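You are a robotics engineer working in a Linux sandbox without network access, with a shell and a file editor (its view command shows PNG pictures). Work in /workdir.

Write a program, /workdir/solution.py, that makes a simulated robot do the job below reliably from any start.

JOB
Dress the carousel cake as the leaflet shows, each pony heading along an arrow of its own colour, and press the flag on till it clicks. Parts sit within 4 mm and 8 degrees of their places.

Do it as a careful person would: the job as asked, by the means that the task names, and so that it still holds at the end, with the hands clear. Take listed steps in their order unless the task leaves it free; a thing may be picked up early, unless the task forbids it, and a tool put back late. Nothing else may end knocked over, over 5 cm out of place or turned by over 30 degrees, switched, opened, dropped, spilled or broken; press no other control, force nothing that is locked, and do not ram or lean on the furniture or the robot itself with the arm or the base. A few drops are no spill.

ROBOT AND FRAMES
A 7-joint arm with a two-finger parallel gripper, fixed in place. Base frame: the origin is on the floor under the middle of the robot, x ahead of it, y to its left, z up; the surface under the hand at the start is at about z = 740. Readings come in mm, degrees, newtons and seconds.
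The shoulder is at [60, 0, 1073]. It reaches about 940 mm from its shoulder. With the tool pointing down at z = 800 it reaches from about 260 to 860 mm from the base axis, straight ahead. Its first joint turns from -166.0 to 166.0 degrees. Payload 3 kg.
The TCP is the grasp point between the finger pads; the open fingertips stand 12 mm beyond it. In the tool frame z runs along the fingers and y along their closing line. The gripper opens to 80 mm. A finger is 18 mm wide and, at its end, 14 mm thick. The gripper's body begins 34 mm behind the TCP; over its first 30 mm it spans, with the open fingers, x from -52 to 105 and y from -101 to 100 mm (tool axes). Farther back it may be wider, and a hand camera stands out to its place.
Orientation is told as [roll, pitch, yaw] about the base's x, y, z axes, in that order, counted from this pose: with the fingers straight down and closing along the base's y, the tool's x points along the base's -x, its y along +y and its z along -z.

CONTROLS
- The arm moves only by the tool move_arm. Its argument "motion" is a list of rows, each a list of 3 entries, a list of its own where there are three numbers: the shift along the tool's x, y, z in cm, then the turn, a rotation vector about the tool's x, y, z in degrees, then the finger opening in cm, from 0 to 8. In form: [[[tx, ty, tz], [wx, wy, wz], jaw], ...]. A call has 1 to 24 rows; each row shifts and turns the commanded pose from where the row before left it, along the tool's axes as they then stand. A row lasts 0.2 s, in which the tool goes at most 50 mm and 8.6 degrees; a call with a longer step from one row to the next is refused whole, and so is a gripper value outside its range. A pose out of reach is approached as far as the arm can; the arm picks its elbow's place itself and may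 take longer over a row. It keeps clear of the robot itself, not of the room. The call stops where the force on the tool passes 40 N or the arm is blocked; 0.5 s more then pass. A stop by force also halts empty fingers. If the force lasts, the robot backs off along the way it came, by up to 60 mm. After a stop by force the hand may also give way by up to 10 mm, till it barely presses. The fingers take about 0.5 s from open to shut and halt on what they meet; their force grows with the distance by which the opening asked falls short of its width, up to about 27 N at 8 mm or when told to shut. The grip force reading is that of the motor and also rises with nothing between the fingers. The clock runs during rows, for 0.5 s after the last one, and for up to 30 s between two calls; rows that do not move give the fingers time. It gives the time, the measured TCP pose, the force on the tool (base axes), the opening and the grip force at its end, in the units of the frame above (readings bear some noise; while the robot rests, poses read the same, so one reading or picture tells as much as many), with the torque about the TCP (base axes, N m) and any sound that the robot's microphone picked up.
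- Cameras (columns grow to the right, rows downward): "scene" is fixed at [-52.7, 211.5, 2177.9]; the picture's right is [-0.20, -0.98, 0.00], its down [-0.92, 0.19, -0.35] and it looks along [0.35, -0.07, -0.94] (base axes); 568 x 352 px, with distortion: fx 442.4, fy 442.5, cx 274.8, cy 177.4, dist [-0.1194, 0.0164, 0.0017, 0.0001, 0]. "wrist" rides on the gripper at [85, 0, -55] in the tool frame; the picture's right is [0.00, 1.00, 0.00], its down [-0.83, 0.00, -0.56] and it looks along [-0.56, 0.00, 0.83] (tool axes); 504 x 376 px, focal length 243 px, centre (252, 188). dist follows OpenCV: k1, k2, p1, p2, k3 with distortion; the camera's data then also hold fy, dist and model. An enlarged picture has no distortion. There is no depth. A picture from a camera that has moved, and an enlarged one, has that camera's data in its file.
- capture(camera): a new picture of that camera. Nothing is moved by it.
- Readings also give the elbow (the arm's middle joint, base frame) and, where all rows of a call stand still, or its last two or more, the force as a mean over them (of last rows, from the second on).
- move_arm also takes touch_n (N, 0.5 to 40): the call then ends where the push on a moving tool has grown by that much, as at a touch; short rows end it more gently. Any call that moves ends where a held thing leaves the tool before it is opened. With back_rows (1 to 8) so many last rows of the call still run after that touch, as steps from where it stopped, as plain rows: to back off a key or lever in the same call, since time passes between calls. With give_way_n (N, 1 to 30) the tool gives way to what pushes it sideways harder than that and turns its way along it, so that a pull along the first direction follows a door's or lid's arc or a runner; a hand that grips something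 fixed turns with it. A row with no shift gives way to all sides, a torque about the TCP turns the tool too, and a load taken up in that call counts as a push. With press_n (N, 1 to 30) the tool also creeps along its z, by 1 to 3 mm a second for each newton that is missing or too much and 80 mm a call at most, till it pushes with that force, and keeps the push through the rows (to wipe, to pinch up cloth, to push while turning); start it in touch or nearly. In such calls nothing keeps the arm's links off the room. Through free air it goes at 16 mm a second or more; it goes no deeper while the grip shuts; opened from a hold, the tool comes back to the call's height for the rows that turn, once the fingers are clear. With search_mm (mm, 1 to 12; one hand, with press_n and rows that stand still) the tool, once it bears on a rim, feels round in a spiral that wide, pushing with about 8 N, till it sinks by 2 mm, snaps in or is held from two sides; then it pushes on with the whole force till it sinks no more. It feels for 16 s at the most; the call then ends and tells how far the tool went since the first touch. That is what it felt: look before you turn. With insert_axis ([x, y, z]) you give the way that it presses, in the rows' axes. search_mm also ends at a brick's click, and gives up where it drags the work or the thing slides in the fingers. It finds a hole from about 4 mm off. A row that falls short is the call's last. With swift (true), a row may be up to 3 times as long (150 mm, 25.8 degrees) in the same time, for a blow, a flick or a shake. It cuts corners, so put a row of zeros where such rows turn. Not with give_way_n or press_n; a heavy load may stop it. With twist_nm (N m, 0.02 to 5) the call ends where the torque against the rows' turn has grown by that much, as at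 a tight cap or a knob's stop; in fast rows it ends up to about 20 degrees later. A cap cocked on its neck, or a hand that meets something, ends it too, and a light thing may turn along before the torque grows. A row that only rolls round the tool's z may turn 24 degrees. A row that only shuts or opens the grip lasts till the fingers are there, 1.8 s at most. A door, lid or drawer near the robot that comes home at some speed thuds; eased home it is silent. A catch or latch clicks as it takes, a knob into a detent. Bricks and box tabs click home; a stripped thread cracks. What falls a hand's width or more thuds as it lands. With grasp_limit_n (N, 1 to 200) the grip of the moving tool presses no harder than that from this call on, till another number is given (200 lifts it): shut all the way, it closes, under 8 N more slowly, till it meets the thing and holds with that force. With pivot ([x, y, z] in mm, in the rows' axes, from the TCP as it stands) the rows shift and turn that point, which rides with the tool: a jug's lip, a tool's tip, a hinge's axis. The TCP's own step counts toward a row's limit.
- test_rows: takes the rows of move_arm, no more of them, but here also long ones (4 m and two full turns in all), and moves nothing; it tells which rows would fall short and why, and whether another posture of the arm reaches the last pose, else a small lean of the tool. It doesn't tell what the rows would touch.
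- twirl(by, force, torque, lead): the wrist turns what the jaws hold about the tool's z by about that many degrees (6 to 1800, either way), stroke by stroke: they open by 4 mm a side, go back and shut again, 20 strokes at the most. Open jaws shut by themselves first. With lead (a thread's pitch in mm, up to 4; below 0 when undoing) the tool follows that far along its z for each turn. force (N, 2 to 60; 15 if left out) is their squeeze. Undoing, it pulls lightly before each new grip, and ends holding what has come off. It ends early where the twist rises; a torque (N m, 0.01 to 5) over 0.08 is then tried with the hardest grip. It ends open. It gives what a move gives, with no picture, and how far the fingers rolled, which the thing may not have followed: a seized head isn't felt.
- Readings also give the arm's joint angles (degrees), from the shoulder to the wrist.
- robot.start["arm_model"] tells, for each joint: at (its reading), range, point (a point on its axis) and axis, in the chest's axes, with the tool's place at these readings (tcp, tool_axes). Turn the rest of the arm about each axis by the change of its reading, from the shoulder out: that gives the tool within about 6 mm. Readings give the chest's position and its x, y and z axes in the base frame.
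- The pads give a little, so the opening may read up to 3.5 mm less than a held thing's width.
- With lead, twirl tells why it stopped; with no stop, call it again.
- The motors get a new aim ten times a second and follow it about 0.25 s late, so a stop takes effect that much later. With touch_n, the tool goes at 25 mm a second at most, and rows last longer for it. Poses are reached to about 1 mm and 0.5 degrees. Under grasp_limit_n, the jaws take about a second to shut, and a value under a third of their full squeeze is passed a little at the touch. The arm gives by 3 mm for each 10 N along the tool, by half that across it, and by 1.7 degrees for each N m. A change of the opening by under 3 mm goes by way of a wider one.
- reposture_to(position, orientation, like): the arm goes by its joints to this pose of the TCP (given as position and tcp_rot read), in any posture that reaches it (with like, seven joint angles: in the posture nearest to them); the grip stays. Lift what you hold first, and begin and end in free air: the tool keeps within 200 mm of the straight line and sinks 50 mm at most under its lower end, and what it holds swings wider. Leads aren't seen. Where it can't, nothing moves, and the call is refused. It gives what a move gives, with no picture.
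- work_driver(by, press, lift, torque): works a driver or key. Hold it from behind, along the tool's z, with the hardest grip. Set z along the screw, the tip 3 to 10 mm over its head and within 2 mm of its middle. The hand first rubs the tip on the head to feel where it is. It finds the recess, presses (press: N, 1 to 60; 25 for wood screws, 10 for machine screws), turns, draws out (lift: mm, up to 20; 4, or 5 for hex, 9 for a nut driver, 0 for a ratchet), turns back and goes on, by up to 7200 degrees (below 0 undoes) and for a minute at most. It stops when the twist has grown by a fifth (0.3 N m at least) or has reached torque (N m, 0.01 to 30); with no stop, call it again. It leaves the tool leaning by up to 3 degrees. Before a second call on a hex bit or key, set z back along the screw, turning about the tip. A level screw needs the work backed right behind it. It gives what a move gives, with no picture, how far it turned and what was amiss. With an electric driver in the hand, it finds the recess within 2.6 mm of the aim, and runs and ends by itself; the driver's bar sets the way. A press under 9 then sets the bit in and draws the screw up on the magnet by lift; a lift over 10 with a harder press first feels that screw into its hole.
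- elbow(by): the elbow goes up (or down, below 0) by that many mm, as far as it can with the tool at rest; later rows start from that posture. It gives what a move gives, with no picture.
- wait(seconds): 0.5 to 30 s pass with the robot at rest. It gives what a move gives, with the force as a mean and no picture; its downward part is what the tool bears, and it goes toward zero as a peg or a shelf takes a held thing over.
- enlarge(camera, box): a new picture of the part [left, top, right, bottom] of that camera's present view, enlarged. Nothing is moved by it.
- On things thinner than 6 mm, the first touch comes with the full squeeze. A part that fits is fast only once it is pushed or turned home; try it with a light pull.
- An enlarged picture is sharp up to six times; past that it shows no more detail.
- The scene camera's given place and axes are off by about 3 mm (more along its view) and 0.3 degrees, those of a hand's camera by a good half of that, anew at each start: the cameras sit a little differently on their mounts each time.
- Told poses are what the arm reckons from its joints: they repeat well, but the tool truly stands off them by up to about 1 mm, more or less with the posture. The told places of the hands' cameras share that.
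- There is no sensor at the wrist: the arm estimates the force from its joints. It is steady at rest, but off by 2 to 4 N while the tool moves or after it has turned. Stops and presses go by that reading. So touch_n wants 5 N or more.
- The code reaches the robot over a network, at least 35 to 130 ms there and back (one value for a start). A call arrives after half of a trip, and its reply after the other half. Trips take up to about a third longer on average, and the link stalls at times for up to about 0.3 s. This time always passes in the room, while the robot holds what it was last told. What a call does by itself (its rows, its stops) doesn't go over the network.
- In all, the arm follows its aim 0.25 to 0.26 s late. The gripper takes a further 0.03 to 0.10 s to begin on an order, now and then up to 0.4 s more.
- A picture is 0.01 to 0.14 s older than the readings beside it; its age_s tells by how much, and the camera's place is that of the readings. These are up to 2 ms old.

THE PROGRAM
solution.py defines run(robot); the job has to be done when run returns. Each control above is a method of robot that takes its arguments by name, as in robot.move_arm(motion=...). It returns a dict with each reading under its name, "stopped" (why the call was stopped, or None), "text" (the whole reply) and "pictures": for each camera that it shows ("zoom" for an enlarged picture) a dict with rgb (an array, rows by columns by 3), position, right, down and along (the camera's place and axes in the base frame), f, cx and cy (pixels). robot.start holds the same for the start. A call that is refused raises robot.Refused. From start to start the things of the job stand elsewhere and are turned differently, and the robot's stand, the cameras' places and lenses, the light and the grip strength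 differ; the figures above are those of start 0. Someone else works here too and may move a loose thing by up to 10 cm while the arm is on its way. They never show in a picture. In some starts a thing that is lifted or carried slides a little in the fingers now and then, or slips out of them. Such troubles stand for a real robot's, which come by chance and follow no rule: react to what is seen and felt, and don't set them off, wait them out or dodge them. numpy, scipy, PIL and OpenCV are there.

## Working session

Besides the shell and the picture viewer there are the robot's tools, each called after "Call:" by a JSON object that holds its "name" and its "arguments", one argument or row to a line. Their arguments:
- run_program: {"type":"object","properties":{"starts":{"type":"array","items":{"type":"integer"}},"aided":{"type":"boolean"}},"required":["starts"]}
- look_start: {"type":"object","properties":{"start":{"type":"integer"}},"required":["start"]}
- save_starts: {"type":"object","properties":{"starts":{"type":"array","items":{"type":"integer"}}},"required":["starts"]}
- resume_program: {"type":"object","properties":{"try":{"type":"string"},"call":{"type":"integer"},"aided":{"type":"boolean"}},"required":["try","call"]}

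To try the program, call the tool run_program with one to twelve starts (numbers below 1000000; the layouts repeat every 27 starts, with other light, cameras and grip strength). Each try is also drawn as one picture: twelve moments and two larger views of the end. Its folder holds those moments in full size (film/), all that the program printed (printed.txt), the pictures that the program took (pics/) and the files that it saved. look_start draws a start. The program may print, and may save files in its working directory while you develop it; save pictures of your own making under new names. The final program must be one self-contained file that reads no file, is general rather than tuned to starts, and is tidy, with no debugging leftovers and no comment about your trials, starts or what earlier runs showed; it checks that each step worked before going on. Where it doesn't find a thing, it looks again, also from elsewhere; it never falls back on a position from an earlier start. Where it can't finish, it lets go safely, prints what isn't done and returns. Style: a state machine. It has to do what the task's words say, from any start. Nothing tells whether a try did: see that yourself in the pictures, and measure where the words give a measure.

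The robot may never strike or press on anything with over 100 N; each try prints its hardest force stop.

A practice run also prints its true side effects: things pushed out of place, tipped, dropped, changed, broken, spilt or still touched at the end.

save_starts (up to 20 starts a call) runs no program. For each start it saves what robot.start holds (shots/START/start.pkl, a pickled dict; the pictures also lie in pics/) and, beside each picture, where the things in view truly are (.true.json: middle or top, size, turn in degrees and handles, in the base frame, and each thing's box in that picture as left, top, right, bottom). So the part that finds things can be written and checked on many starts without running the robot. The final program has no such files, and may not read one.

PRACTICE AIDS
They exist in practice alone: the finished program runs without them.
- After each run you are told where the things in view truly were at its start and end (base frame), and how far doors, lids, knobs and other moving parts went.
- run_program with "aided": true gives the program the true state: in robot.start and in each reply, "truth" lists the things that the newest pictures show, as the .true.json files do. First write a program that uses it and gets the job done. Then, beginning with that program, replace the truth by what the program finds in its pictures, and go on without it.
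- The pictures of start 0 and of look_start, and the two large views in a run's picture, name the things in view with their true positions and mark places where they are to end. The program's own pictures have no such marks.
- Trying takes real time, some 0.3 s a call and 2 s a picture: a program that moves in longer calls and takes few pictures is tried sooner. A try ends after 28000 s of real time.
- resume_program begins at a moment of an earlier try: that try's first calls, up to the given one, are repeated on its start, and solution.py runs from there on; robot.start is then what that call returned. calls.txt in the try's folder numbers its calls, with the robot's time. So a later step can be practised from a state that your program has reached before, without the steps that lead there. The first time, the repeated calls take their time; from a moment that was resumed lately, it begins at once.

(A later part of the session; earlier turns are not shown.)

Call:
{"name": "run_program", "arguments": {
  "starts": [58,34,35,36,38,39,40,41,72,73,79,57]
}}

```text
start 58: the program ran to its end; ended at 666 s after 465 calls; force stops 0; side effects: none; picture: runs/025_start58/film.png
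truly, at the start (base frame, mm): iced cake middle [417.0, -382.0, 791.0], turned -135.0 degrees; pink pony biscuit middle [629.0, -49.0, 782.0], turned -135.0 degrees; blue pony biscuit middle [624.0, -167.0, 782.0], turned -135.0 degrees; yellow pony biscuit middle [743.0, -162.0, 782.0], turned 45.0 degrees; pink pony biscuit middle [681.0, -224.0, 782.0], turned 45.0 degrees; blue pony biscuit middle [686.0, -106.0, 782.0], turned -135.0 degrees; yellow pony biscuit middle [568.0, -111.0, 782.0], turned -135.0 degrees; candy stick middle [516.0, -162.0, 819.0], turned -135.0 degrees; candy stick middle [573.0, -219.0, 819.0], turned -135.0 degrees; candy stick middle [629.0, -276.0, 819.0], turned -135.0 degrees; candy stick middle [477.0, -201.0, 819.0], turned -135.0 degrees; candy stick middle [534.0, -258.0, 819.0], turned -135.0 degrees; candy stick middle [591.0, -314.0, 819.0], turned -135.0 degrees; centre pole middle [350.0, -572.0, 863.0], turned -135.0 degrees; striped canopy middle [123.0, -658.0, 788.0], turned 170.0 degrees; wooden bead middle [581.0, -464.0, 750.0], turned -21.0 degrees
truly, at the end (base frame, mm): iced cake middle [417.0, -382.0, 791.0], turned -135.0 degrees; pink pony biscuit middle [436.0, -314.0, 846.0], turned 165.0 degrees; blue pony biscuit middle [367.0, -332.0, 846.0], turned -135.0 degrees; pink pony biscuit middle [399.0, -450.0, 846.0], turned -15.0 degrees; blue pony biscuit middle [468.0, -431.0, 846.0], turned 45.0 degrees; yellow pony biscuit middle [349.0, -399.0, 846.0], turned -75.0 degrees; candy stick middle [350.0, -363.0, 871.0], turned -168.0 degrees; candy stick middle [399.0, -315.0, 871.0], turned -136.0 degrees; candy stick middle [368.0, -431.0, 871.0], turned -137.0 degrees; centre pole middle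 [417.0, -382.0, 915.0], turned -120.0 degrees; striped canopy middle [417.0, -382.0, 958.0], turned -135.0 degrees; wooden bead middle [581.0, -464.0, 750.0], turned -21.0 degrees; pennant flag middle [534.0, -500.0, 774.0], turned -34.0 degrees
GRASP, bead: the fingers met something | GRASP, bead: the fingers met something | GRASP, bead: the fingers met something | GRASP, bead: the fingers met something | GRASP, bead: the fingers met something | GRASP, bead: the fingers met something | GRASP, bead: the fingers met something | Not done: bead, flag. [1222s 245MB]

start 34: the program ran to its end; ended at 607 s after 428 calls; force stops 0; side effects: none; picture: runs/025_start34/film.png
truly, at the start (base frame, mm): iced cake middle [465.0, 175.0, 791.0], turned -90.0 degrees; pink pony biscuit middle [380.0, 560.0, 782.0], turned -90.0 degrees; blue pony biscuit middle [460.0, 473.0, 782.0], turned -90.0 degrees; yellow pony biscuit middle [540.0, 560.0, 782.0], turned 90.0 degrees; pink pony biscuit middle [540.0, 473.0, 782.0], turned 90.0 degrees; blue pony biscuit middle [460.0, 560.0, 782.0], turned -90.0 degrees; candy stick middle [380.0, 400.0, 819.0], turned -90.0 degrees; candy stick middle [460.0, 400.0, 819.0], turned -90.0 degrees; candy stick middle [540.0, 400.0, 819.0], turned -90.0 degrees; candy stick middle [380.0, 345.0, 819.0], turned -90.0 degrees; candy stick middle [460.0, 345.0, 819.0], turned -90.0 degrees; candy stick middle [540.0, 345.0, 819.0], turned -90.0 degrees; centre pole middle [552.0, -7.0, 863.0], turned -90.0 degrees; striped canopy middle [482.0, -203.0, 788.0], turned 75.0 degrees; wooden bead middle [330.0, -65.0, 762.0], turned -87.0 degrees; pennant flag middle [483.0, -42.0, 786.0], turned 85.0 degrees
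truly, at the end (base frame, mm): iced cake middle [465.0, 175.0, 791.0], turned -90.0 degrees; pink pony biscuit middle [430.0, 236.0, 846.0], turned -150.0 degrees; blue pony biscuit middle [395.0, 176.0, 846.0], turned -90.0 degrees; pink pony biscuit middle [499.0, 115.0, 846.0], turned 30.0 degrees; yellow pony biscuit middle [430.0, 114.0, 846.0], turned -30.0 degrees; candy stick middle [404.0, 210.0, 871.0], turned -92.0 degrees; candy stick middle [465.0, 105.0, 871.0], turned -123.0 degrees; candy stick middle [404.0, 140.0, 871.0], turned -123.0 degrees; candy stick middle [525.0, 140.0, 871.0], turned -93.0 degrees; striped canopy middle [465.0, 175.0, 958.0], turned 146.0 degrees; wooden bead middle [466.0, 174.0, 1004.0], turned -98.0 degrees; pennant flag middle [465.0, 160.0, 1049.0], turned -90.0 degrees
The pole leans under the bead. | The carousel is dressed and the flag has clicked. [1216s 249MB]

start 35: the program ran to its end; ended at 2024 s after 1621 calls; force stops 0; side effects: none; picture: runs/025_start35/film.png
truly, at the start (base frame, mm): iced cake middle [505.0, 217.0, 791.0], turned -90.0 degrees; pink pony biscuit middle [419.0, 602.0, 782.0], turned -90.0 degrees; blue pony biscuit middle [499.0, 515.0, 782.0], turned -90.0 degrees; yellow pony biscuit middle [579.0, 602.0, 782.0], turned 90.0 degrees; pink pony biscuit middle [579.0, 515.0, 782.0], turned 90.0 degrees; blue pony biscuit middle [499.0, 602.0, 782.0], turned -90.0 degrees; yellow pony biscuit middle [419.0, 515.0, 782.0], turned -90.0 degrees; candy stick middle [419.0, 442.0, 819.0], turned -90.0 degrees; candy stick middle [499.0, 442.0, 819.0], turned -90.0 degrees; candy stick middle [579.0, 442.0, 819.0], turned -90.0 degrees; candy stick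 middle [419.0, 387.0, 819.0], turned -90.0 degrees; candy stick middle [499.0, 387.0, 819.0], turned -90.0 degrees; candy stick middle [579.0, 387.0, 819.0], turned -90.0 degrees; centre pole middle [592.0, 35.0, 863.0], turned -90.0 degrees; striped canopy middle [453.0, -148.0, 788.0], turned -76.0 degrees; wooden bead middle [362.0, 9.0, 762.0], turned -18.0 degrees
truly, at the end (base frame, mm): iced cake middle [505.0, 217.0, 791.0], turned -90.0 degrees; pink pony biscuit middle [469.0, 278.0, 846.0], turned -150.0 degrees; blue pony biscuit middle [435.0, 217.0, 846.0], turned -90.0 degrees; yellow pony biscuit middle [471.0, 156.0, 846.0], turned -30.0 degrees; candy stick middle [444.0, 182.0, 871.0], turned -124.0 degrees; candy stick middle [444.0, 252.0, 871.0], turned -93.0 degrees; striped canopy middle [505.0, 217.0, 958.0], turned -29.0 degrees; wooden bead middle [505.0, 217.0, 1004.0], turned -52.0 degrees; pennant flag middle [504.0, 202.0, 1049.0], turned -96.0 degrees
ead has been moved. | park bead | The bead has been moved. | park bead | The bead has been moved. | park bead | The bead has been moved. | park bead | The bead has been moved. | park bead | The bead has been moved. | park bead | The bead has been moved. | park bead | The bead has been moved. | park bead | The bead has been moved. | park bead | The bead has been moved. | park bead | The bead has been moved. | park bead | The bead has been moved. | The carousel is dressed and the flag has clicked. [2885s 381MB]

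start 36: the program ran to its end; ended at 640 s after 461 calls; force stops 0; side effects: none; picture: runs/025_start36/film.png
truly, at the start (base frame, mm): iced cake middle [311.0, 417.0, 791.0], turned -45.0 degrees; pink pony biscuit middle [-21.0, 629.0, 782.0], turned -45.0 degrees; blue pony biscuit middle [97.0, 624.0, 782.0], turned -45.0 degrees; yellow pony biscuit middle [92.0, 742.0, 782.0], turned 135.0 degrees; pink pony biscuit middle [154.0, 681.0, 782.0], turned 135.0 degrees; blue pony biscuit middle [36.0, 686.0, 782.0], turned -45.0 degrees; yellow pony biscuit middle [40.0, 568.0, 782.0], turned -45.0 degrees; candy stick middle [92.0, 516.0, 819.0], turned -45.0 degrees; candy stick middle [149.0, 573.0, 819.0], turned -45.0 degrees; candy stick middle [205.0, 629.0, 819.0], turned -45.0 degrees; candy stick middle [131.0, 477.0, 819.0], turned -45.0 degrees; candy stick middle [188.0, 534.0, 819.0], turned -45.0 degrees; candy stick middle [244.0, 590.0, 819.0], turned -45.0 degrees; centre pole middle [501.0, 350.0, 863.0], turned -45.0 degrees; striped canopy middle [562.0, 228.0, 788.0], turned -134.0 degrees; wooden bead middle [442.0, 175.0, 762.0], turned -122.0 degrees
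truly, at the end (base frame, mm): iced cake middle [311.0, 417.0, 791.0], turned -45.0 degrees; pink pony biscuit middle [244.0, 436.0, 846.0], turned -105.0 degrees; pink pony biscuit middle [379.0, 399.0, 846.0], turned 75.0 degrees; blue pony biscuit middle [262.0, 368.0, 846.0], turned -45.0 degrees; yellow pony biscuit middle [330.0, 350.0, 846.0], turned 15.0 degrees; candy stick middle [294.0, 350.0, 871.0], turned -77.0 degrees; candy stick middle [361.0, 368.0, 871.0], turned -45.0 degrees; candy stick middle [243.0, 399.0, 871.0], turned -78.0 degrees; centre pole middle [311.0, 417.0, 915.0], turned -30.0 degrees; striped canopy middle [311.0, 417.0, 958.0], turned -105.0 degrees; wooden bead middle [311.0, 417.0, 1004.0], turned -78.0 degrees; pennant flag middle [322.0, 406.0, 1049.0], turned -45.0 degrees
LIFT, blue pony: the part has slid too far to be carried | LIFT, blue pony: the part has slid too far to be carried | The carousel is dressed and the flag has clicked. [1261s 249MB]

start 38: the program ran to its end; ended at 629 s after 425 calls; force stops 0; side effects: none; picture: runs/025_start38/film.png
truly, at the start (base frame, mm): iced cake middle [565.0, 25.0, 791.0], turned -90.0 degrees; pink pony biscuit middle [480.0, 410.0, 782.0], turned -90.0 degrees; blue pony biscuit middle [560.0, 323.0, 782.0], turned -90.0 degrees; yellow pony biscuit middle [640.0, 410.0, 782.0], turned 90.0 degrees; pink pony biscuit middle [640.0, 323.0, 782.0], turned 90.0 degrees; blue pony biscuit middle [560.0, 410.0, 782.0], turned -90.0 degrees; yellow pony biscuit middle [480.0, 323.0, 782.0], turned -90.0 degrees; candy stick middle [480.0, 250.0, 819.0], turned -90.0 degrees; candy stick middle [560.0, 250.0, 819.0], turned -90.0 degrees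; candy stick middle [640.0, 250.0, 819.0], turned -90.0 degrees; candy stick middle [480.0, 195.0, 819.0], turned -90.0 degrees; candy stick middle [560.0, 195.0, 819.0], turned -90.0 degrees; candy stick middle [640.0, 195.0, 819.0], turned -90.0 degrees; centre pole middle [652.0, -157.0, 863.0], turned -90.0 degrees; striped canopy middle [521.0, -289.0, 788.0], turned -94.0 degrees; wooden bead middle [436.0, -122.0, 762.0], turned -39.0 degrees
truly, at the end (base frame, mm): iced cake middle [565.0, 25.0, 791.0], turned -90.0 degrees; pink pony biscuit middle [531.0, 86.0, 846.0], turned -150.0 degrees; blue pony biscuit middle [494.0, 26.0, 846.0], turned -90.0 degrees; yellow pony biscuit middle [600.0, 86.0, 846.0], turned 150.0 degrees; yellow pony biscuit middle [530.0, -36.0, 846.0], turned -30.0 degrees; candy stick middle [565.0, 95.0, 871.0], turned -119.0 degrees; candy stick middle [505.0, 60.0, 871.0], turned -119.0 degrees; candy stick middle [504.0, -10.0, 871.0], turned -91.0 degrees; striped canopy middle [565.0, 25.0, 958.0], turned -90.0 degrees; wooden bead middle [566.0, 25.0, 1004.0], turned 7.0 degrees; pennant flag middle [564.0, 10.0, 1049.0], turned -95.0 degrees
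The carousel is dressed and the flag has clicked. [1176s 249MB]

start 39: the program ran to its end; ended at 688 s after 453 calls; force stops 0; side effects: none; picture: runs/025_start39/film.png
truly, at the start (base frame, mm): iced cake middle [311.0, 488.0, 791.0], turned -45.0 degrees; pink pony biscuit middle [-21.0, 700.0, 782.0], turned -45.0 degrees; blue pony biscuit middle [97.0, 695.0, 782.0], turned -45.0 degrees; yellow pony biscuit middle [92.0, 813.0, 782.0], turned 135.0 degrees; pink pony biscuit middle [154.0, 752.0, 782.0], turned 135.0 degrees; blue pony biscuit middle [36.0, 757.0, 782.0], turned -45.0 degrees; yellow pony biscuit middle [40.0, 639.0, 782.0], turned -45.0 degrees; candy stick middle [92.0, 587.0, 819.0], turned -45.0 degrees; candy stick middle [149.0, 643.0, 819.0], turned -45.0 degrees; candy stick middle [205.0, 700.0, 819.0], turned -45.0 degrees; candy stick middle [131.0, 548.0, 819.0], turned -45.0 degrees; candy stick middle [188.0, 605.0, 819.0], turned -45.0 degrees; candy stick middle [244.0, 661.0, 819.0], turned -45.0 degrees; centre pole middle [501.0, 421.0, 863.0], turned -45.0 degrees; striped canopy middle [566.0, 276.0, 788.0], turned -45.0 degrees; wooden bead middle [428.0, 216.0, 762.0], turned 52.0 degrees
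truly, at the end (base frame, mm): iced cake middle [311.0, 488.0, 791.0], turned -45.0 degrees; pink pony biscuit middle [244.0, 506.0, 846.0], turned -105.0 degrees; blue pony biscuit middle [262.0, 438.0, 846.0], turned -45.0 degrees; yellow pony biscuit middle [330.0, 420.0, 846.0], turned 15.0 degrees; candy stick middle [293.0, 421.0, 871.0], turned -77.0 degrees; candy stick middle [243.0, 469.0, 871.0], turned -75.0 degrees; striped canopy middle [311.0, 487.0, 958.0], turned 15.0 degrees; wooden bead middle [311.0, 487.0, 1004.0], turned 52.0 degrees; pennant flag middle [322.0, 477.0, 1049.0], turned -45.0 degrees
park pink pony 11 | The pink pony stopped 7 mm short of its seat. | The carousel is dressed and the flag has clicked. [1277s 372MB]

start 40: the program ran to its end; ended at 675 s after 453 calls; force stops 0; side effects: none; picture: runs/025_start40/film.png
truly, at the start (base frame, mm): iced cake middle [273.0, 376.0, 791.0], turned -45.0 degrees; pink pony biscuit middle [-59.0, 588.0, 782.0], turned -45.0 degrees; blue pony biscuit middle [59.0, 583.0, 782.0], turned -45.0 degrees; yellow pony biscuit middle [54.0, 701.0, 782.0], turned 135.0 degrees; pink pony biscuit middle [115.0, 639.0, 782.0], turned 135.0 degrees; blue pony biscuit middle [-3.0, 644.0, 782.0], turned -45.0 degrees; yellow pony biscuit middle [2.0, 526.0, 782.0], turned -45.0 degrees; candy stick middle [54.0, 475.0, 819.0], turned -45.0 degrees; candy stick middle [110.0, 531.0, 819.0], turned -45.0 degrees; candy stick middle [167.0, 588.0, 819.0], turned -45.0 degrees; candy stick middle [93.0, 436.0, 819.0], turned -45.0 degrees; candy stick middle [149.0, 492.0, 819.0], turned -45.0 degrees; candy stick middle [206.0, 549.0, 819.0], turned -45.0 degrees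; centre pole middle [464.0, 309.0, 863.0], turned -45.0 degrees; striped canopy middle [494.0, 76.0, 788.0], turned 160.0 degrees; wooden bead middle [425.0, 239.0, 762.0], turned -98.0 degrees
truly, at the end (base frame, mm): iced cake middle [273.0, 376.0, 791.0], turned -45.0 degrees; pink pony biscuit middle [206.0, 395.0, 846.0], turned -105.0 degrees; blue pony biscuit middle [224.0, 326.0, 846.0], turned -45.0 degrees; pink pony biscuit middle [341.0, 358.0, 846.0], turned 75.0 degrees; yellow pony biscuit middle [291.0, 309.0, 846.0], turned 15.0 degrees; candy stick middle [322.0, 327.0, 871.0], turned -77.0 degrees; candy stick middle [255.0, 308.0, 871.0], turned -76.0 degrees; candy stick middle [205.0, 358.0, 871.0], turned -77.0 degrees; striped canopy middle [273.0, 376.0, 958.0], turned -164.0 degrees; wooden bead middle [273.0, 376.0, 1004.0], turned -128.0 degrees; pennant flag middle [284.0, 366.0, 1049.0], turned -45.0 degrees
park flag | The carousel is dressed and the flag has clicked. [1273s 239MB]

start 41: the program ran to its end; ended at 631 s after 453 calls; force stops 0; side effects: none; picture: runs/025_start41/film.png
truly, at the start (base frame, mm): iced cake middle [565.0, 75.0, 791.0], turned -90.0 degrees; pink pony biscuit middle [480.0, 460.0, 782.0], turned -90.0 degrees; blue pony biscuit middle [560.0, 373.0, 782.0], turned -90.0 degrees; yellow pony biscuit middle [640.0, 460.0, 782.0], turned 90.0 degrees; pink pony biscuit middle [640.0, 373.0, 782.0], turned 90.0 degrees; blue pony biscuit middle [560.0, 460.0, 782.0], turned -90.0 degrees; yellow pony biscuit middle [480.0, 373.0, 782.0], turned -90.0 degrees; candy stick middle [480.0, 300.0, 819.0], turned -90.0 degrees; candy stick middle [560.0, 300.0,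 819.0], turned -90.0 degrees; candy stick middle [640.0, 300.0, 819.0], turned -90.0 degrees; candy stick middle [480.0, 245.0, 819.0], turned -90.0 degrees; candy stick middle [560.0, 245.0, 819.0], turned -90.0 degrees; candy stick middle [640.0, 245.0, 819.0], turned -90.0 degrees; centre pole middle [652.0, -107.0, 863.0], turned -90.0 degrees; striped canopy middle [528.0, -329.0, 788.0], turned -120.0 degrees; wooden bead middle [573.0, -81.0, 762.0], turned -109.0 degrees
truly, at the end (base frame, mm): iced cake middle [565.0, 75.0, 791.0], turned -90.0 degrees; pink pony biscuit middle [530.0, 136.0, 846.0], turned -150.0 degrees; blue pony biscuit middle [495.0, 75.0, 846.0], turned -90.0 degrees; yellow pony biscuit middle [529.0, 14.0, 846.0], turned -30.0 degrees; candy stick middle [505.0, 40.0, 871.0], turned -122.0 degrees; candy stick middle [505.0, 110.0, 871.0], turned -121.0 degrees; striped canopy middle [565.0, 74.0, 958.0], turned -90.0 degrees; wooden bead middle [565.0, 74.0, 1004.0], turned -81.0 degrees; pennant flag middle [565.0, 60.0, 1049.0], turned -90.0 degrees
park bead | The carousel is dressed and the flag has clicked. [1278s 246MB]

start 72: the program ran to its end; ended at 697 s after 499 calls; force stops 0; side effects: none; picture: runs/025_start72/film.png
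truly, at the start (base frame, mm): iced cake middle [276.0, 523.0, 791.0], turned -45.0 degrees; pink pony biscuit middle [-56.0, 735.0, 782.0], turned -45.0 degrees; blue pony biscuit middle [62.0, 730.0, 782.0], turned -45.0 degrees; yellow pony biscuit middle [57.0, 849.0, 782.0], turned 135.0 degrees; pink pony biscuit middle [118.0, 787.0, 782.0], turned 135.0 degrees; blue pony biscuit middle [0.0, 792.0, 782.0], turned -45.0 degrees; yellow pony biscuit middle [5.0, 674.0, 782.0], turned -45.0 degrees; candy stick middle [57.0, 622.0, 819.0], turned -45.0 degrees; candy stick middle [113.0, 679.0, 819.0], turned -45.0 degrees; candy stick middle [170.0, 735.0, 819.0], turned -45.0 degrees; candy stick middle [96.0, 583.0, 819.0], turned -45.0 degrees; candy stick middle [152.0, 640.0, 819.0], turned -45.0 degrees; candy stick middle [209.0, 696.0, 819.0], turned -45.0 degrees; centre pole middle [466.0, 456.0, 863.0], turned -45.0 degrees; striped canopy middle [530.0, 311.0, 788.0], turned -45.0 degrees; wooden bead middle [347.0, 298.0, 762.0], turned 33.0 degrees
truly, at the end (base frame, mm): iced cake middle [276.0, 523.0, 791.0], turned -45.0 degrees; pink pony biscuit middle [208.0, 542.0, 846.0], turned -105.0 degrees; blue pony biscuit middle [226.0, 473.0, 846.0], turned -45.0 degrees; yellow pony biscuit middle [293.0, 456.0, 846.0], turned 15.0 degrees; candy stick middle [208.0, 505.0, 871.0], turned -17.0 degrees; candy stick middle [257.0, 456.0, 871.0], turned -77.0 degrees; striped canopy middle [276.0, 523.0, 958.0], turned -45.0 degrees; wooden bead middle [276.0, 523.0, 1004.0], turned 78.0 degrees; pennant flag middle [286.0, 513.0, 1049.0], turned -45.0 degrees
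park blue pony 8 | park pink pony 11 | The pink pony stopped 10 mm short of its seat. | The carousel is dressed and the flag has clicked. [1321s 364MB]

start 73: the program ran to its end; ended at 709 s after 500 calls; force stops 0; side effects: none; picture: runs/025_start73/film.png
truly, at the start (base frame, mm): iced cake middle [346.0, 523.0, 791.0], turned -45.0 degrees; pink pony biscuit middle [14.0, 735.0, 782.0], turned -45.0 degrees; blue pony biscuit middle [132.0, 730.0, 782.0], turned -45.0 degrees; yellow pony biscuit middle [127.0, 849.0, 782.0], turned 135.0 degrees; pink pony biscuit middle [189.0, 787.0, 782.0], turned 135.0 degrees; blue pony biscuit middle [71.0, 792.0, 782.0], turned -45.0 degrees; yellow pony biscuit middle [76.0, 674.0, 782.0], turned -45.0 degrees; candy stick middle [127.0, 622.0, 819.0], turned -45.0 degrees; candy stick middle [184.0, 679.0, 819.0], turned -45.0 degrees; candy stick middle [240.0, 735.0, 819.0], turned -45.0 degrees; candy stick middle [166.0, 583.0, 819.0], turned -45.0 degrees; candy stick middle [223.0, 640.0, 819.0], turned -45.0 degrees; candy stick middle [279.0, 696.0, 819.0], turned -45.0 degrees; centre pole middle [537.0, 456.0, 863.0], turned -45.0 degrees; striped canopy middle [586.0, 258.0, 788.0], turned 157.0 degrees; wooden bead middle [547.0, 499.0, 762.0], turned 115.0 degrees
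truly, at the end (base frame, mm): iced cake middle [346.0, 523.0, 791.0], turned -45.0 degrees; pink pony biscuit middle [279.0, 542.0, 846.0], turned -105.0 degrees; blue pony biscuit middle [297.0, 473.0, 846.0], turned -45.0 degrees; yellow pony biscuit middle [365.0, 456.0, 846.0], turned 15.0 degrees; candy stick middle [328.0, 455.0, 871.0], turned -107.0 degrees; candy stick middle [278.0, 505.0, 871.0], turned -47.0 degrees; striped canopy middle [347.0, 523.0, 958.0], turned -165.0 degrees; wooden bead middle [348.0, 523.0, 1004.0], turned 99.0 degrees; pennant flag middle [358.0, 513.0, 1049.0], turned -45.0 degrees
park bead | park pink pony 11 | park blue pony 8 | The blue pony stopped 9 mm short of its seat. | The carousel is dressed and the flag has clicked. [1297s 271MB]

start 79: the program ran to its end; ended at 667 s after 468 calls; force stops 0; side effects: none; picture: runs/025_start79/film.png
truly, at the start (base frame, mm): iced cake middle [415.0, 125.0, 791.0], turned -90.0 degrees; pink pony biscuit middle [330.0, 510.0, 782.0], turned -90.0 degrees; blue pony biscuit middle [410.0, 423.0, 782.0], turned -90.0 degrees; yellow pony biscuit middle [490.0, 510.0, 782.0], turned 90.0 degrees; pink pony biscuit middle [490.0, 423.0, 782.0], turned 90.0 degrees; blue pony biscuit middle [410.0, 510.0, 782.0], turned -90.0 degrees; yellow pony biscuit middle [330.0, 423.0, 782.0], turned -90.0 degrees; candy stick middle [330.0, 350.0, 819.0], turned -90.0 degrees; candy stick middle [410.0, 350.0, 819.0], turned -90.0 degrees; candy stick middle [490.0, 350.0, 819.0], turned -90.0 degrees; candy stick middle [330.0, 295.0, 819.0], turned -90.0 degrees; candy stick middle [410.0, 295.0, 819.0], turned -90.0 degrees; candy stick middle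 [490.0, 295.0, 819.0], turned -90.0 degrees; centre pole middle [502.0, -57.0, 863.0], turned -90.0 degrees; striped canopy middle [421.0, -259.0, 788.0], turned -2.0 degrees; wooden bead middle [415.0, -27.0, 762.0], turned -7.0 degrees
truly, at the end (base frame, mm): iced cake middle [415.0, 125.0, 791.0], turned -90.0 degrees; pink pony biscuit middle [380.0, 186.0, 846.0], turned -150.0 degrees; blue pony biscuit middle [345.0, 126.0, 846.0], turned -90.0 degrees; yellow pony biscuit middle [381.0, 65.0, 846.0], turned -30.0 degrees; pink pony biscuit middle [450.0, 64.0, 846.0], turned 30.0 degrees; blue pony biscuit middle [485.0, 124.0, 846.0], turned 90.0 degrees; candy stick middle [416.0, 55.0, 871.0], turned -150.0 degrees; candy stick middle [355.0, 160.0, 871.0], turned -90.0 degrees; candy stick middle [354.0, 90.0, 871.0], turned -121.0 degrees; candy stick middle [476.0, 90.0, 871.0], turned -121.0 degrees; centre pole middle [415.0, 125.0, 915.0], turned -60.0 degrees; striped canopy middle [415.0, 125.0, 958.0], turned 91.0 degrees; wooden bead middle [414.0, 125.0, 1004.0], turned 41.0 degrees; pennant flag middle [415.0, 110.0, 1049.0], turned -90.0 degrees
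park flag | park flag | The carousel is dressed and the flag has clicked. [1307s 242MB]

start 57: the program ran to its end; ended at 663 s after 471 calls; force stops 0; side effects: none; picture: runs/025_start57/film.png
truly, at the start (base frame, mm): iced cake middle [415.0, 175.0, 791.0], turned -90.0 degrees; pink pony biscuit middle [330.0, 560.0, 782.0], turned -90.0 degrees; blue pony biscuit middle [410.0, 473.0, 782.0], turned -90.0 degrees; yellow pony biscuit middle [490.0, 560.0, 782.0], turned 90.0 degrees; pink pony biscuit middle [490.0, 473.0, 782.0], turned 90.0 degrees; blue pony biscuit middle [410.0, 560.0, 782.0], turned -90.0 degrees; yellow pony biscuit middle [330.0, 473.0, 782.0], turned -90.0 degrees; candy stick middle [330.0, 400.0, 819.0], turned -90.0 degrees; candy stick middle [410.0, 400.0, 819.0], turned -90.0 degrees; candy stick middle [490.0, 400.0, 819.0], turned -90.0 degrees; candy stick middle [330.0, 345.0, 819.0], turned -90.0 degrees; candy stick middle [410.0, 345.0, 819.0], turned -90.0 degrees; candy stick middle [490.0, 345.0, 819.0], turned -90.0 degrees; centre pole middle [502.0, -7.0, 863.0], turned -90.0 degrees; striped canopy middle [406.0, -176.0, 788.0], turned -168.0 degrees; wooden bead middle [541.0, -36.0, 762.0], turned 9.0 degrees
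truly, at the end (base frame, mm): iced cake middle [415.0, 175.0, 791.0], turned -90.0 degrees; pink pony biscuit middle [380.0, 235.0, 846.0], turned -150.0 degrees; blue pony biscuit middle [345.0, 175.0, 846.0], turned -90.0 degrees; yellow pony biscuit middle [380.0, 115.0, 846.0], turned -30.0 degrees; candy stick middle [354.0, 210.0, 871.0], turned -105.0 degrees; candy stick middle [354.0, 140.0, 871.0], turned -95.0 degrees; striped canopy middle [415.0, 176.0, 958.0], turned -150.0 degrees; wooden bead middle [415.0, 175.0, 1004.0], turned -36.0 degrees; pennant flag middle [415.0, 160.0, 1049.0], turned -90.0 degrees
park flag | LIFT, stick: the part has slid too far to be carried | The carousel is dressed and the flag has clicked. [1288s 240MB]
```

```bash
cd /workdir && ls && wc -l src/*.py
```

```text
aided1.py
aided2.py
body.py
build.sh
core.py
data.py
dev.py
dev_log.py
dev_tail.py
dims.py
ed.py
env.sh
ev_find.py
ev_hand.py
ev_placed.py
ev_seat.py
ev_show.py
ev_sum.py
kin.py
lg.py
lib0.py
m1.py
m2.py
mont.py
off1.py
off2.py
off3.py
off4.py
off5.py
off6.py
off7.py
out.txt
ov.py
pegs.py
pics
pv.py
runs
s1.txt
s2.txt
shots
shw.py
simplan.py
solution.py
src
start0
stats.py
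summ.py
sv.py
t33.py
tile.py
vis.py
vm.py
why.py
x1.py
  142 src/a_geometry.py
  367 src/b_planning.py
  134 src/c_arm.py
  162 src/d1_pictures.py
  164 src/d2_models.py
  145 src/d3_fitting.py
   63 src/d4_measuring.py
  161 src/d5_finding.py
  201 src/e1_transfers.py
   99 src/e2_kit.py
  385 src/e3_job.py
 2023 total
```

```bash
cd /workdir && cat src/e3_job.py
```

```text
# ----------------------------------------------------------------------------------------------
# The job, as a state machine
# ----------------------------------------------------------------------------------------------
State = enum.Enum('State', 'START FIND_CAKE CALIBRATE SURVEY CHOOSE SIGHT_TIP APPROACH GRASP LIFT CARRY AIM INSERT '
                           'RELEASE VERIFY STRAIGHTEN PUT_BACK RECOVER WITHDRAW END')

# Look-outs for the cake as (bearing, distance from the base), and rounds of views of the table as (x, y, yaw, pitch)
# in the board's frame.
LOOK_OUTS = ((10, 520), (55, 520), (-35, 520), (30, 420), (-10, 620), (90, 520), (-75, 520))
SURVEY_ROUNDS = (((0, 280, 0, 0), (0, 300, 25, 12), (90, 0, 0, 30), (0, -250, -25, 20), (0, -270, 0, 0)),
                 ((0, 290, -35, 8), (60, 200, 55, 15), (-60, 0, 0, 10), (0, -200, 35, 15), (0, -330, -50, 8)),
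                 ((-60, 300, 0, -12), (120, 100, 70, 25), (120, -80, -70, 25), (-60, -250, 0, -12)))
LOOK_HEIGHT = 45.0
AIM_HEIGHT = 34.0
PROBES = np.vstack([np.zeros(3), circle(2.3, 0, 6)])
SEATED_WITHIN = 2.5
UPRIGHT_WITHIN = 3.0
SEEN, BARELY_SEEN = 0.32, 0.26
MOST_MISHAPS, MOST_TROUBLES = 6, 25


class Job:
    """Each state is the method of the same name, and returns the state that comes next."""

    def __init__(self, robot):
        self.planner = Planner(robot.start)
        self.arm = Arm(robot, self.planner)
        self.camera = Camera(robot, self.arm)
        self.kit = Kit(self.planner)
        self.cake_known, self.pictures, self.troubles = False, [], 0
        self.transfer = self.part = self.handling = None
        self.goal = self.way = self.seat = self.held = self.foot = None
        self.tries, self.putting_back = 0, False

    def run(self):
        state = State.START
        while state is not State.END:
            try:
                state = getattr(self, state.name.lower())()
            except (Trouble, self.arm.robot.Refused) as trouble:
                print(f'{state.name}, {self.part.label if self.part else "no part"}: {trouble}')
                self.troubles += 1
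                if isinstance(trouble, Dropped):
                    self.kit.set_part(self.part, self.part.frame)
                if self.troubles > MOST_TROUBLES:
                    state = State.END if state is State.WITHDRAW else State.WITHDRAW
                else:
                    state = State.RECOVER
        undone = [part.label for part in self.kit.parts if not part.seated]
        print(f'Not done: {", ".join(undone)}.' if undone else 'The carousel is dressed and the flag has clicked.')

    # Looking round

    def start(self):
        self.arm.rise(1150)
        return State.FIND_CAKE

    def find_cake(self):
        spots = np.array(list(itertools.product(range(-100, 800, 4), range(-700, 750, 4), [TABLE_Z + BOARD_THICKNESS])))
        for angle, reach in LOOK_OUTS:
            if not self.camera.aim_at(heading(angle) * reach + UP * 830, 470, angle, 34):
                continue
            for spot in candidates([self.camera.whole()], 'cake', spots, NOTHING, 3):
                picture = self.camera.enlarged(spot + circle(110, CAKE_HEIGHT, 12))
                sighting = examine([picture], 'cake', spot, NOTHING)
                if sighting.support > LEAST_SUPPORT['cake']:
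                    cake = shifted(sighting.frame, UP * (spot[2] - sighting.frame[2, 3]))
                    self.kit.set_cake(facing_away([picture], cake))
                    return State.CALIBRATE
        print('The cake was not found.')
        return State.WITHDRAW

    def calibrate(self):
        cake, close_ups, self.pictures = self.kit.cake, [], []
        if not self.planner.surveyed:
            self.kit.set_board(cake)
        for yaw, pitch in ((-80, 5), (0, 34), (80, 5)):
            if self.camera.aim_at(place_of(cake) + UP * CAKE_HEIGHT, 330, yaw_of(cake) + yaw, pitch):
                close_ups.append(self.camera.enlarged(transform(cake, circle(100, CAKE_HEIGHT, 12))))
                self.pictures.append(self.camera.whole())
        cake = calibrated(close_ups, cake) if close_ups else cake
        if fitted(close_ups, 'cake', cake, np.zeros(6), reaches=()).support < LEAST_SUPPORT['cake']:
            raise Trouble('the cake is not where it was seen')
        self.kit.set_cake(facing_away(close_ups, cake))
        if not self.planner.surveyed:
            self.kit.set_board(self.kit.cake)
        self.cake_known = True
        return State.SURVEY

    def survey(self):
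        for views in SURVEY_ROUNDS:
            if not self.kit.lost:
                break
            for x, y, yaw, pitch in views:
                target = self.planner.board @ pose((x, y, 40))
                if self.camera.aim_at(place_of(target), 370, yaw_of(target) + yaw, pitch):
                    field = transform(target, CORNERS * (110, 135, 50) + UP * 10)
                    self.pictures += [self.camera.whole(), self.camera.enlarged(field)]
            self.pick_out_parts()
        self.pictures, self.planner.surveyed = [], True
        if any(part.kind == self.kit.step for part in self.kit.lost):
            print(f'A {self.kit.step} was not found.')
            return State.WITHDRAW
        return State.CHOOSE

    def pick_out_parts(self):
        kit = self.kit
        if not self.planner.surveyed:
            board = fitted(self.pictures, 'board', self.planner.board, (10, 10, 0, 0, 0, 2),
                           blockers=self.planner.things['cake'], reaches=(14, 9, 5, 3, 2))
            kit.set_board(board.frame)
        for label in dict.fromkeys(part.label for part in kit.lost):
            lost = [part for part in kit.lost if part.label == label]
            known = np.vstack([kit.blockers(), self.planner.things['cake']])
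            spots = table_spots(self.planner.board, kind_of(label))
            for part, frame in zip(lost, find(self.pictures, label, spots, known, len(lost))):
                kit.found(part, frame)

    def choose(self):
        self.part = None
        if self.kit.step is None:
            return State.WITHDRAW
        if not self.cake_known:
            return State.FIND_CAKE
        if any(part.kind == self.kit.step for part in self.kit.lost):
            return State.SURVEY
        self.transfer = self.kit.next_transfer()
        if self.transfer is None and self.planner.things.pop('bumps', None) is not None:
            return State.CHOOSE
        if self.transfer is None:
            print(f'The arm has no way to take the {self.kit.step} to its place.')
            return State.WITHDRAW
        self.part, self.handling = self.transfer.part, HANDLING[self.transfer.part.kind]
        self.way, self.seat, self.putting_back = self.transfer.place, self.transfer.seat, False
        self.arm.set_jaw(self.handling.opening)
        return State.SIGHT_TIP if self.threading else State.APPROACH

    @property
    def threading(self):
        """Whether the part in hand is to go onto the pole."""
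        return self.part.kind in LOOSE_KINDS and self.kit.on_cake(self.seat)

    def sight_tip(self):
        """Measures the top of the pole from the posture in which the next part will be threaded onto it."""
        tip = axis_seat(self.kit.cake, 'tip')
        self.arm.travel(self.way)
        for height in (self.handling.depth + 12, self.handling.lifts[1]):
            self.arm.move_freely(shifted(self.way.goal, UP * height))
            sighting = measure_standing([self.camera.close_up('tip', tip, 18)], 'tip', tip, 11)
            if sighting.support > 0.5:
                if self.part.kind == 'canopy':
                    self.kit.set_cake(shifted(self.kit.cake, place_of(sighting.frame - tip) * LEVEL))
                self.seat = upright((*place_of(sighting.frame)[:2], self.seat[2, 3]), yaw_of(self.seat))
                return State.APPROACH
        self.cake_known = False
        raise Trouble('the top of the pole is not over the cake')

    # Taking a part

    def approach(self):
        part, pick = self.part, self.transfer.pick
        self.arm.travel(pick)
        if part.kind in ('pole', *LOOSE_KINDS) and not self.loose_parts_in_place():
            return State.SURVEY
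        for height in (LOOK_HEIGHT, 2 * LOOK_HEIGHT):
            self.arm.move_freely(shifted(pick.goal, UP * min(height, pick.lift)))
            sighting = self.look_at(part)
            if sighting.support > SEEN:
                break
        else:
            self.kit.set_part(part, None)
            raise Trouble('the part is not where it was seen')
        follows = sighting.frame @ inverse(part.frame)
        self.goal = follows @ pick.goal if part.kind in ('pony', 'flag') else shifted(
            pick.goal, place_of(sighting.frame - part.frame))
        self.kit.set_part(part, sighting.frame)
        if self.planner.hand_gaps(self.goal[None], self.arm.jaw, self.planner.obstacles([part.name]))[0] < 0.5:
            raise Trouble('there is no room for the fingers')
        return State.GRASP

    def look_at(self, part, reach=5, stilt=np.inf):
        picture = self.camera.close_up(part.kind, part.frame, reach + 8)
        return measure_standing([picture], part.kind, part.frame, reach, self.kit.blockers(but=part), stilt)

    def loose_parts_in_place(self):
        """Checks the loose parts in view, and forgets the places of those that have been moved."""
        picture, in_place = self.camera.whole(), True
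        for part in self.kit.of(*LOOSE_KINDS):
            blockers = np.vstack([self.kit.blockers(but=part), self.planner.things['cake']])
            if part.frame is None or part.seated or Outline(picture, part.kind, part.frame, blockers).share < 0.7:
                continue
            if (measure_standing([picture], part.kind, part.frame, 5, blockers).support < SEEN
                    and self.look_at(part).support < SEEN):
                print(f'The {part.label} has been moved.')
                self.kit.set_part(part, None)
                in_place = False
        return in_place

    def grasp(self):
        arm, part = self.arm, self.part
        for height, step in ((14, 20), (0, 5)):
            if not arm.move(arm.corrected(shifted(self.goal, UP * height)), step, touch_n=10):
                bumps = self.planner.things.get('bumps', NOTHING)
                self.planner.things['bumps'] = np.vstack([bumps, placed(arm.tool, finger_tips(arm.jaw))])
                raise Trouble('the fingers met something')
        arm.set_jaw(0)
        if not -4.0 < arm.opening - self.handling.width < 2.0 or arm.opening < 1.5:
            arm.release(self.handling.opening)
            raise Trouble('the fingers did not close on the part')
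        arm.held_width = arm.opening
        self.hold(centred_in_fingers(part.kind, inverse(arm.tool) @ part.frame))
        self.planner.things.pop(part.name)
        return State.LIFT

    def hold(self, held):
        self.held, self.arm.load = held, placed(held, SHAPES[self.part.kind])

    def look_in_hand(self):
        """The frame of the held part in the tool's frame as the camera sees it, or None; a slide is remembered."""
        kind, frame = self.part.kind, self.arm.tool @ self.held
        sighting = measure_held(self.camera.close_up(kind, frame, 10, 2.2 * self.handling.slide), kind, frame)
        if sighting.support < SEEN:
            return None
        seen = inverse(self.arm.tool) @ sighting.frame
        if distance(seen, self.held) > 3 or angle_between(seen, self.held) > 2.5:
            self.hold(seen)
        return seen

    def lift(self):
        grasped = self.held
        self.arm.move_freely(shifted(self.arm.aim, UP * 30), 10)
        self.arm.rise(self.transfer.pick.ceiling)
        if self.look_in_hand() is None:
            self.arm.move_freely(shifted(self.arm.aim, UP * -12))
            if self.look_in_hand() is None:
                raise Trouble('the part is not seen between the fingers')
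        if abs(place_of(inverse(grasped) @ self.held)[2]) > self.handling.slide:
            raise Trouble('the part has slid too far to be carried')
        return State.CARRY

    # Setting it down

    def carry(self):
        self.arm.travel(self.way)
        self.tries = 0
        return State.AIM

    def put_back(self):
        self.way, self.seat, self.putting_back = self.transfer.pick, self.part.frame, True
        return State.CARRY

    def pose_to_seat(self, held):
        """The tool's pose that sets a part, held in this way, onto the seat."""
        planned, seat = self.way.goal, self.seat
        if self.part.kind in ROUND_KINDS:
            seat = seat @ upright((0, 0, 0), yaw_of(inverse(seat) @ planned @ held))
        goal = seat @ inverse(held)
        if angle_between(goal, planned) > 2 and not self.planner.approaches(
                [goal], self.handling.depth + AIM_HEIGHT, self.handling.opening, self.transfer.ignore, 0.5):
            goal = shifted(planned, place_of(seat - planned @ held))
        return goal

    def aim(self):
        """Holds the part over its seat and measures both with the same camera."""
        arm, kit = self.arm, self.kit
        above = UP * min(self.handling.depth + AIM_HEIGHT, self.way.lift)
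        arm.move_freely(shifted(self.pose_to_seat(self.held), above))
        seen = self.look_in_hand()
        seen = self.held if seen is None else seen
        if kit.on_cake(self.seat) and not self.threading:
            picture = self.camera.enlarged(transform(kit.cake, circle(95, CAKE_HEIGHT, 12)))
            blockers = np.vstack([kit.blockers(), placed(arm.tool, arm.load)])
            sighting = fitted([picture], 'cake', kit.cake, (2, 2, 0, 0, 0, 0.3), None, blockers)
            if sighting.support < SEEN:
                self.cake_known = False
                raise Trouble('the cake is not where it was seen')
            self.seat = sighting.frame @ inverse(kit.cake) @ self.transfer.seat
        self.goal, self.foot = self.pose_to_seat(seen), place_of(seen)
        return State.INSERT

    def lower(self, height, step, force, offset=0.0):
        """Moves gently to a height over the seat, and tells how high over it the part has stopped."""
        arm = self.arm
        arm.move(arm.corrected(shifted(self.goal, UP * height + offset), self.foot), step, touch_n=force)
        return arm.tool[2, 3] - self.goal[2, 3]

    def insert(self):
        arm, depth = self.arm, self.handling.depth
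        clicks = self.part.kind == 'flag' and self.threading
        bottom = -3 if clicks else 0.3
        self.tries, arm.sounds = self.tries + 1, ''
        short = self.lower(depth + 12, 10, 10)
        for offset in PROBES[:1 if self.tries == 1 else None]:
            if short < depth + 15:
                self.lower(depth + 3, 5, 10, offset)
                short = self.lower(bottom, 3, 12, offset)
            if short < depth - 5:
                if 'snap' not in arm.sounds if clicks else short > SEATED_WITHIN:
                    short = self.lower(2 * bottom, 2, 20, offset)
                break
            arm.rise(self.goal[2, 3] + depth + 3)
        if 'snap' in arm.sounds if clicks else short < (SEATED_WITHIN if self.tries < 3 else depth / 2):
            return State.RELEASE
        if self.tries < 3:
            print(f'The {self.part.label} stopped {short:.0f} mm short of its seat.')
            arm.rise(min(self.goal[2, 3] + depth + AIM_HEIGHT, self.way.ceiling))
            return State.AIM
        raise Trouble('the part does not go into its seat')

    def release(self):
        self.arm.release(self.handling.opening)
        self.kit.set_part(self.part, upright(place_of(self.seat), yaw_of(self.goal @ self.held)))
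        self.arm.move_freely(shifted(self.arm.aim, UP * LOOK_HEIGHT), 15)
        return State.VERIFY

    def verify(self):
        part = self.part
        reach, stilt = 3, np.inf
        if self.threading:
            reach, stilt = 9, distance(part.frame, axis_seat(self.kit.cake, 'pole'))
        sighting = self.look_at(part, reach, stilt)
        if sighting.support < SEEN:
            self.arm.leave_column()
            sighting = self.look_at(part, reach + 2, stilt)
        if sighting.support < BARELY_SEEN:
            self.kit.set_part(part, None)
            raise Trouble('the part does not stand where it was set down')
        part.seated, part.moves = self.kit.on_cake(part.frame), part.moves + 1
        if part.kind == 'pole':
            self.kit.tidied = False
        self.goal = shifted(self.goal, place_of(sighting.frame @ inverse(self.held) - self.goal) * LEVEL)
        if self.threading and np.linalg.norm(place_of(self.goal - self.kit.cake) * LEVEL) > UPRIGHT_WITHIN:
            print(f'The pole leans under the {part.label}.')
            if self.tries < 5:
                return State.STRAIGHTEN
        self.arm.leave_column()
        return State.CHOOSE

    def straighten(self):
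        """Grips the uppermost part again and draws the pole, which has play in its hole, back onto the cake's axis."""
        arm, cake = self.arm, self.kit.cake
        self.tries, arm.column = self.tries + 1, self.way
        for height, step in ((14, 20), (0, 5)):
            if not arm.move(arm.corrected(shifted(self.goal, UP * height)), step, touch_n=10):
                raise Trouble('the fingers met something')
        arm.set_jaw(0)
        self.seat, self.goal = (shifted(frame, place_of(cake - frame) * LEVEL) for frame in (self.seat, self.goal))
        arm.move(arm.corrected(self.goal), 2, touch_n=10)
        return State.RELEASE

    # Getting out of trouble

    def recover(self):
        self.arm.leave_column()
        if self.part:
            self.part.mishaps += 1
        if self.arm.holding and not self.putting_back:
            return State.PUT_BACK
        if self.arm.holding:
            self.let_go()
        return State.WITHDRAW if self.part and self.part.mishaps > MOST_MISHAPS else State.CHOOSE

    def let_go(self):
        """Lowers the held part onto whatever is under it and opens the fingers."""
        arm = self.arm
        height = arm.aim[2, 3]
        arm.move(shifted(arm.aim, UP * (TABLE_Z - (arm.tool @ self.held)[2, 3])), 5, touch_n=7)
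        arm.release(self.handling.opening)
        self.kit.set_part(self.part, None)
        arm.rise(height)

    def withdraw(self):
        self.part = self.part if self.arm.holding else None
        if self.arm.holding:
            self.let_go()
        self.arm.leave_column()
        if self.kit.cake is not None:
            self.camera.aim_at(place_of(self.kit.cake) + UP * 150, 480, yaw_of(self.kit.cake), 0)
        return State.END


def run(robot):
    Job(robot).run()
```

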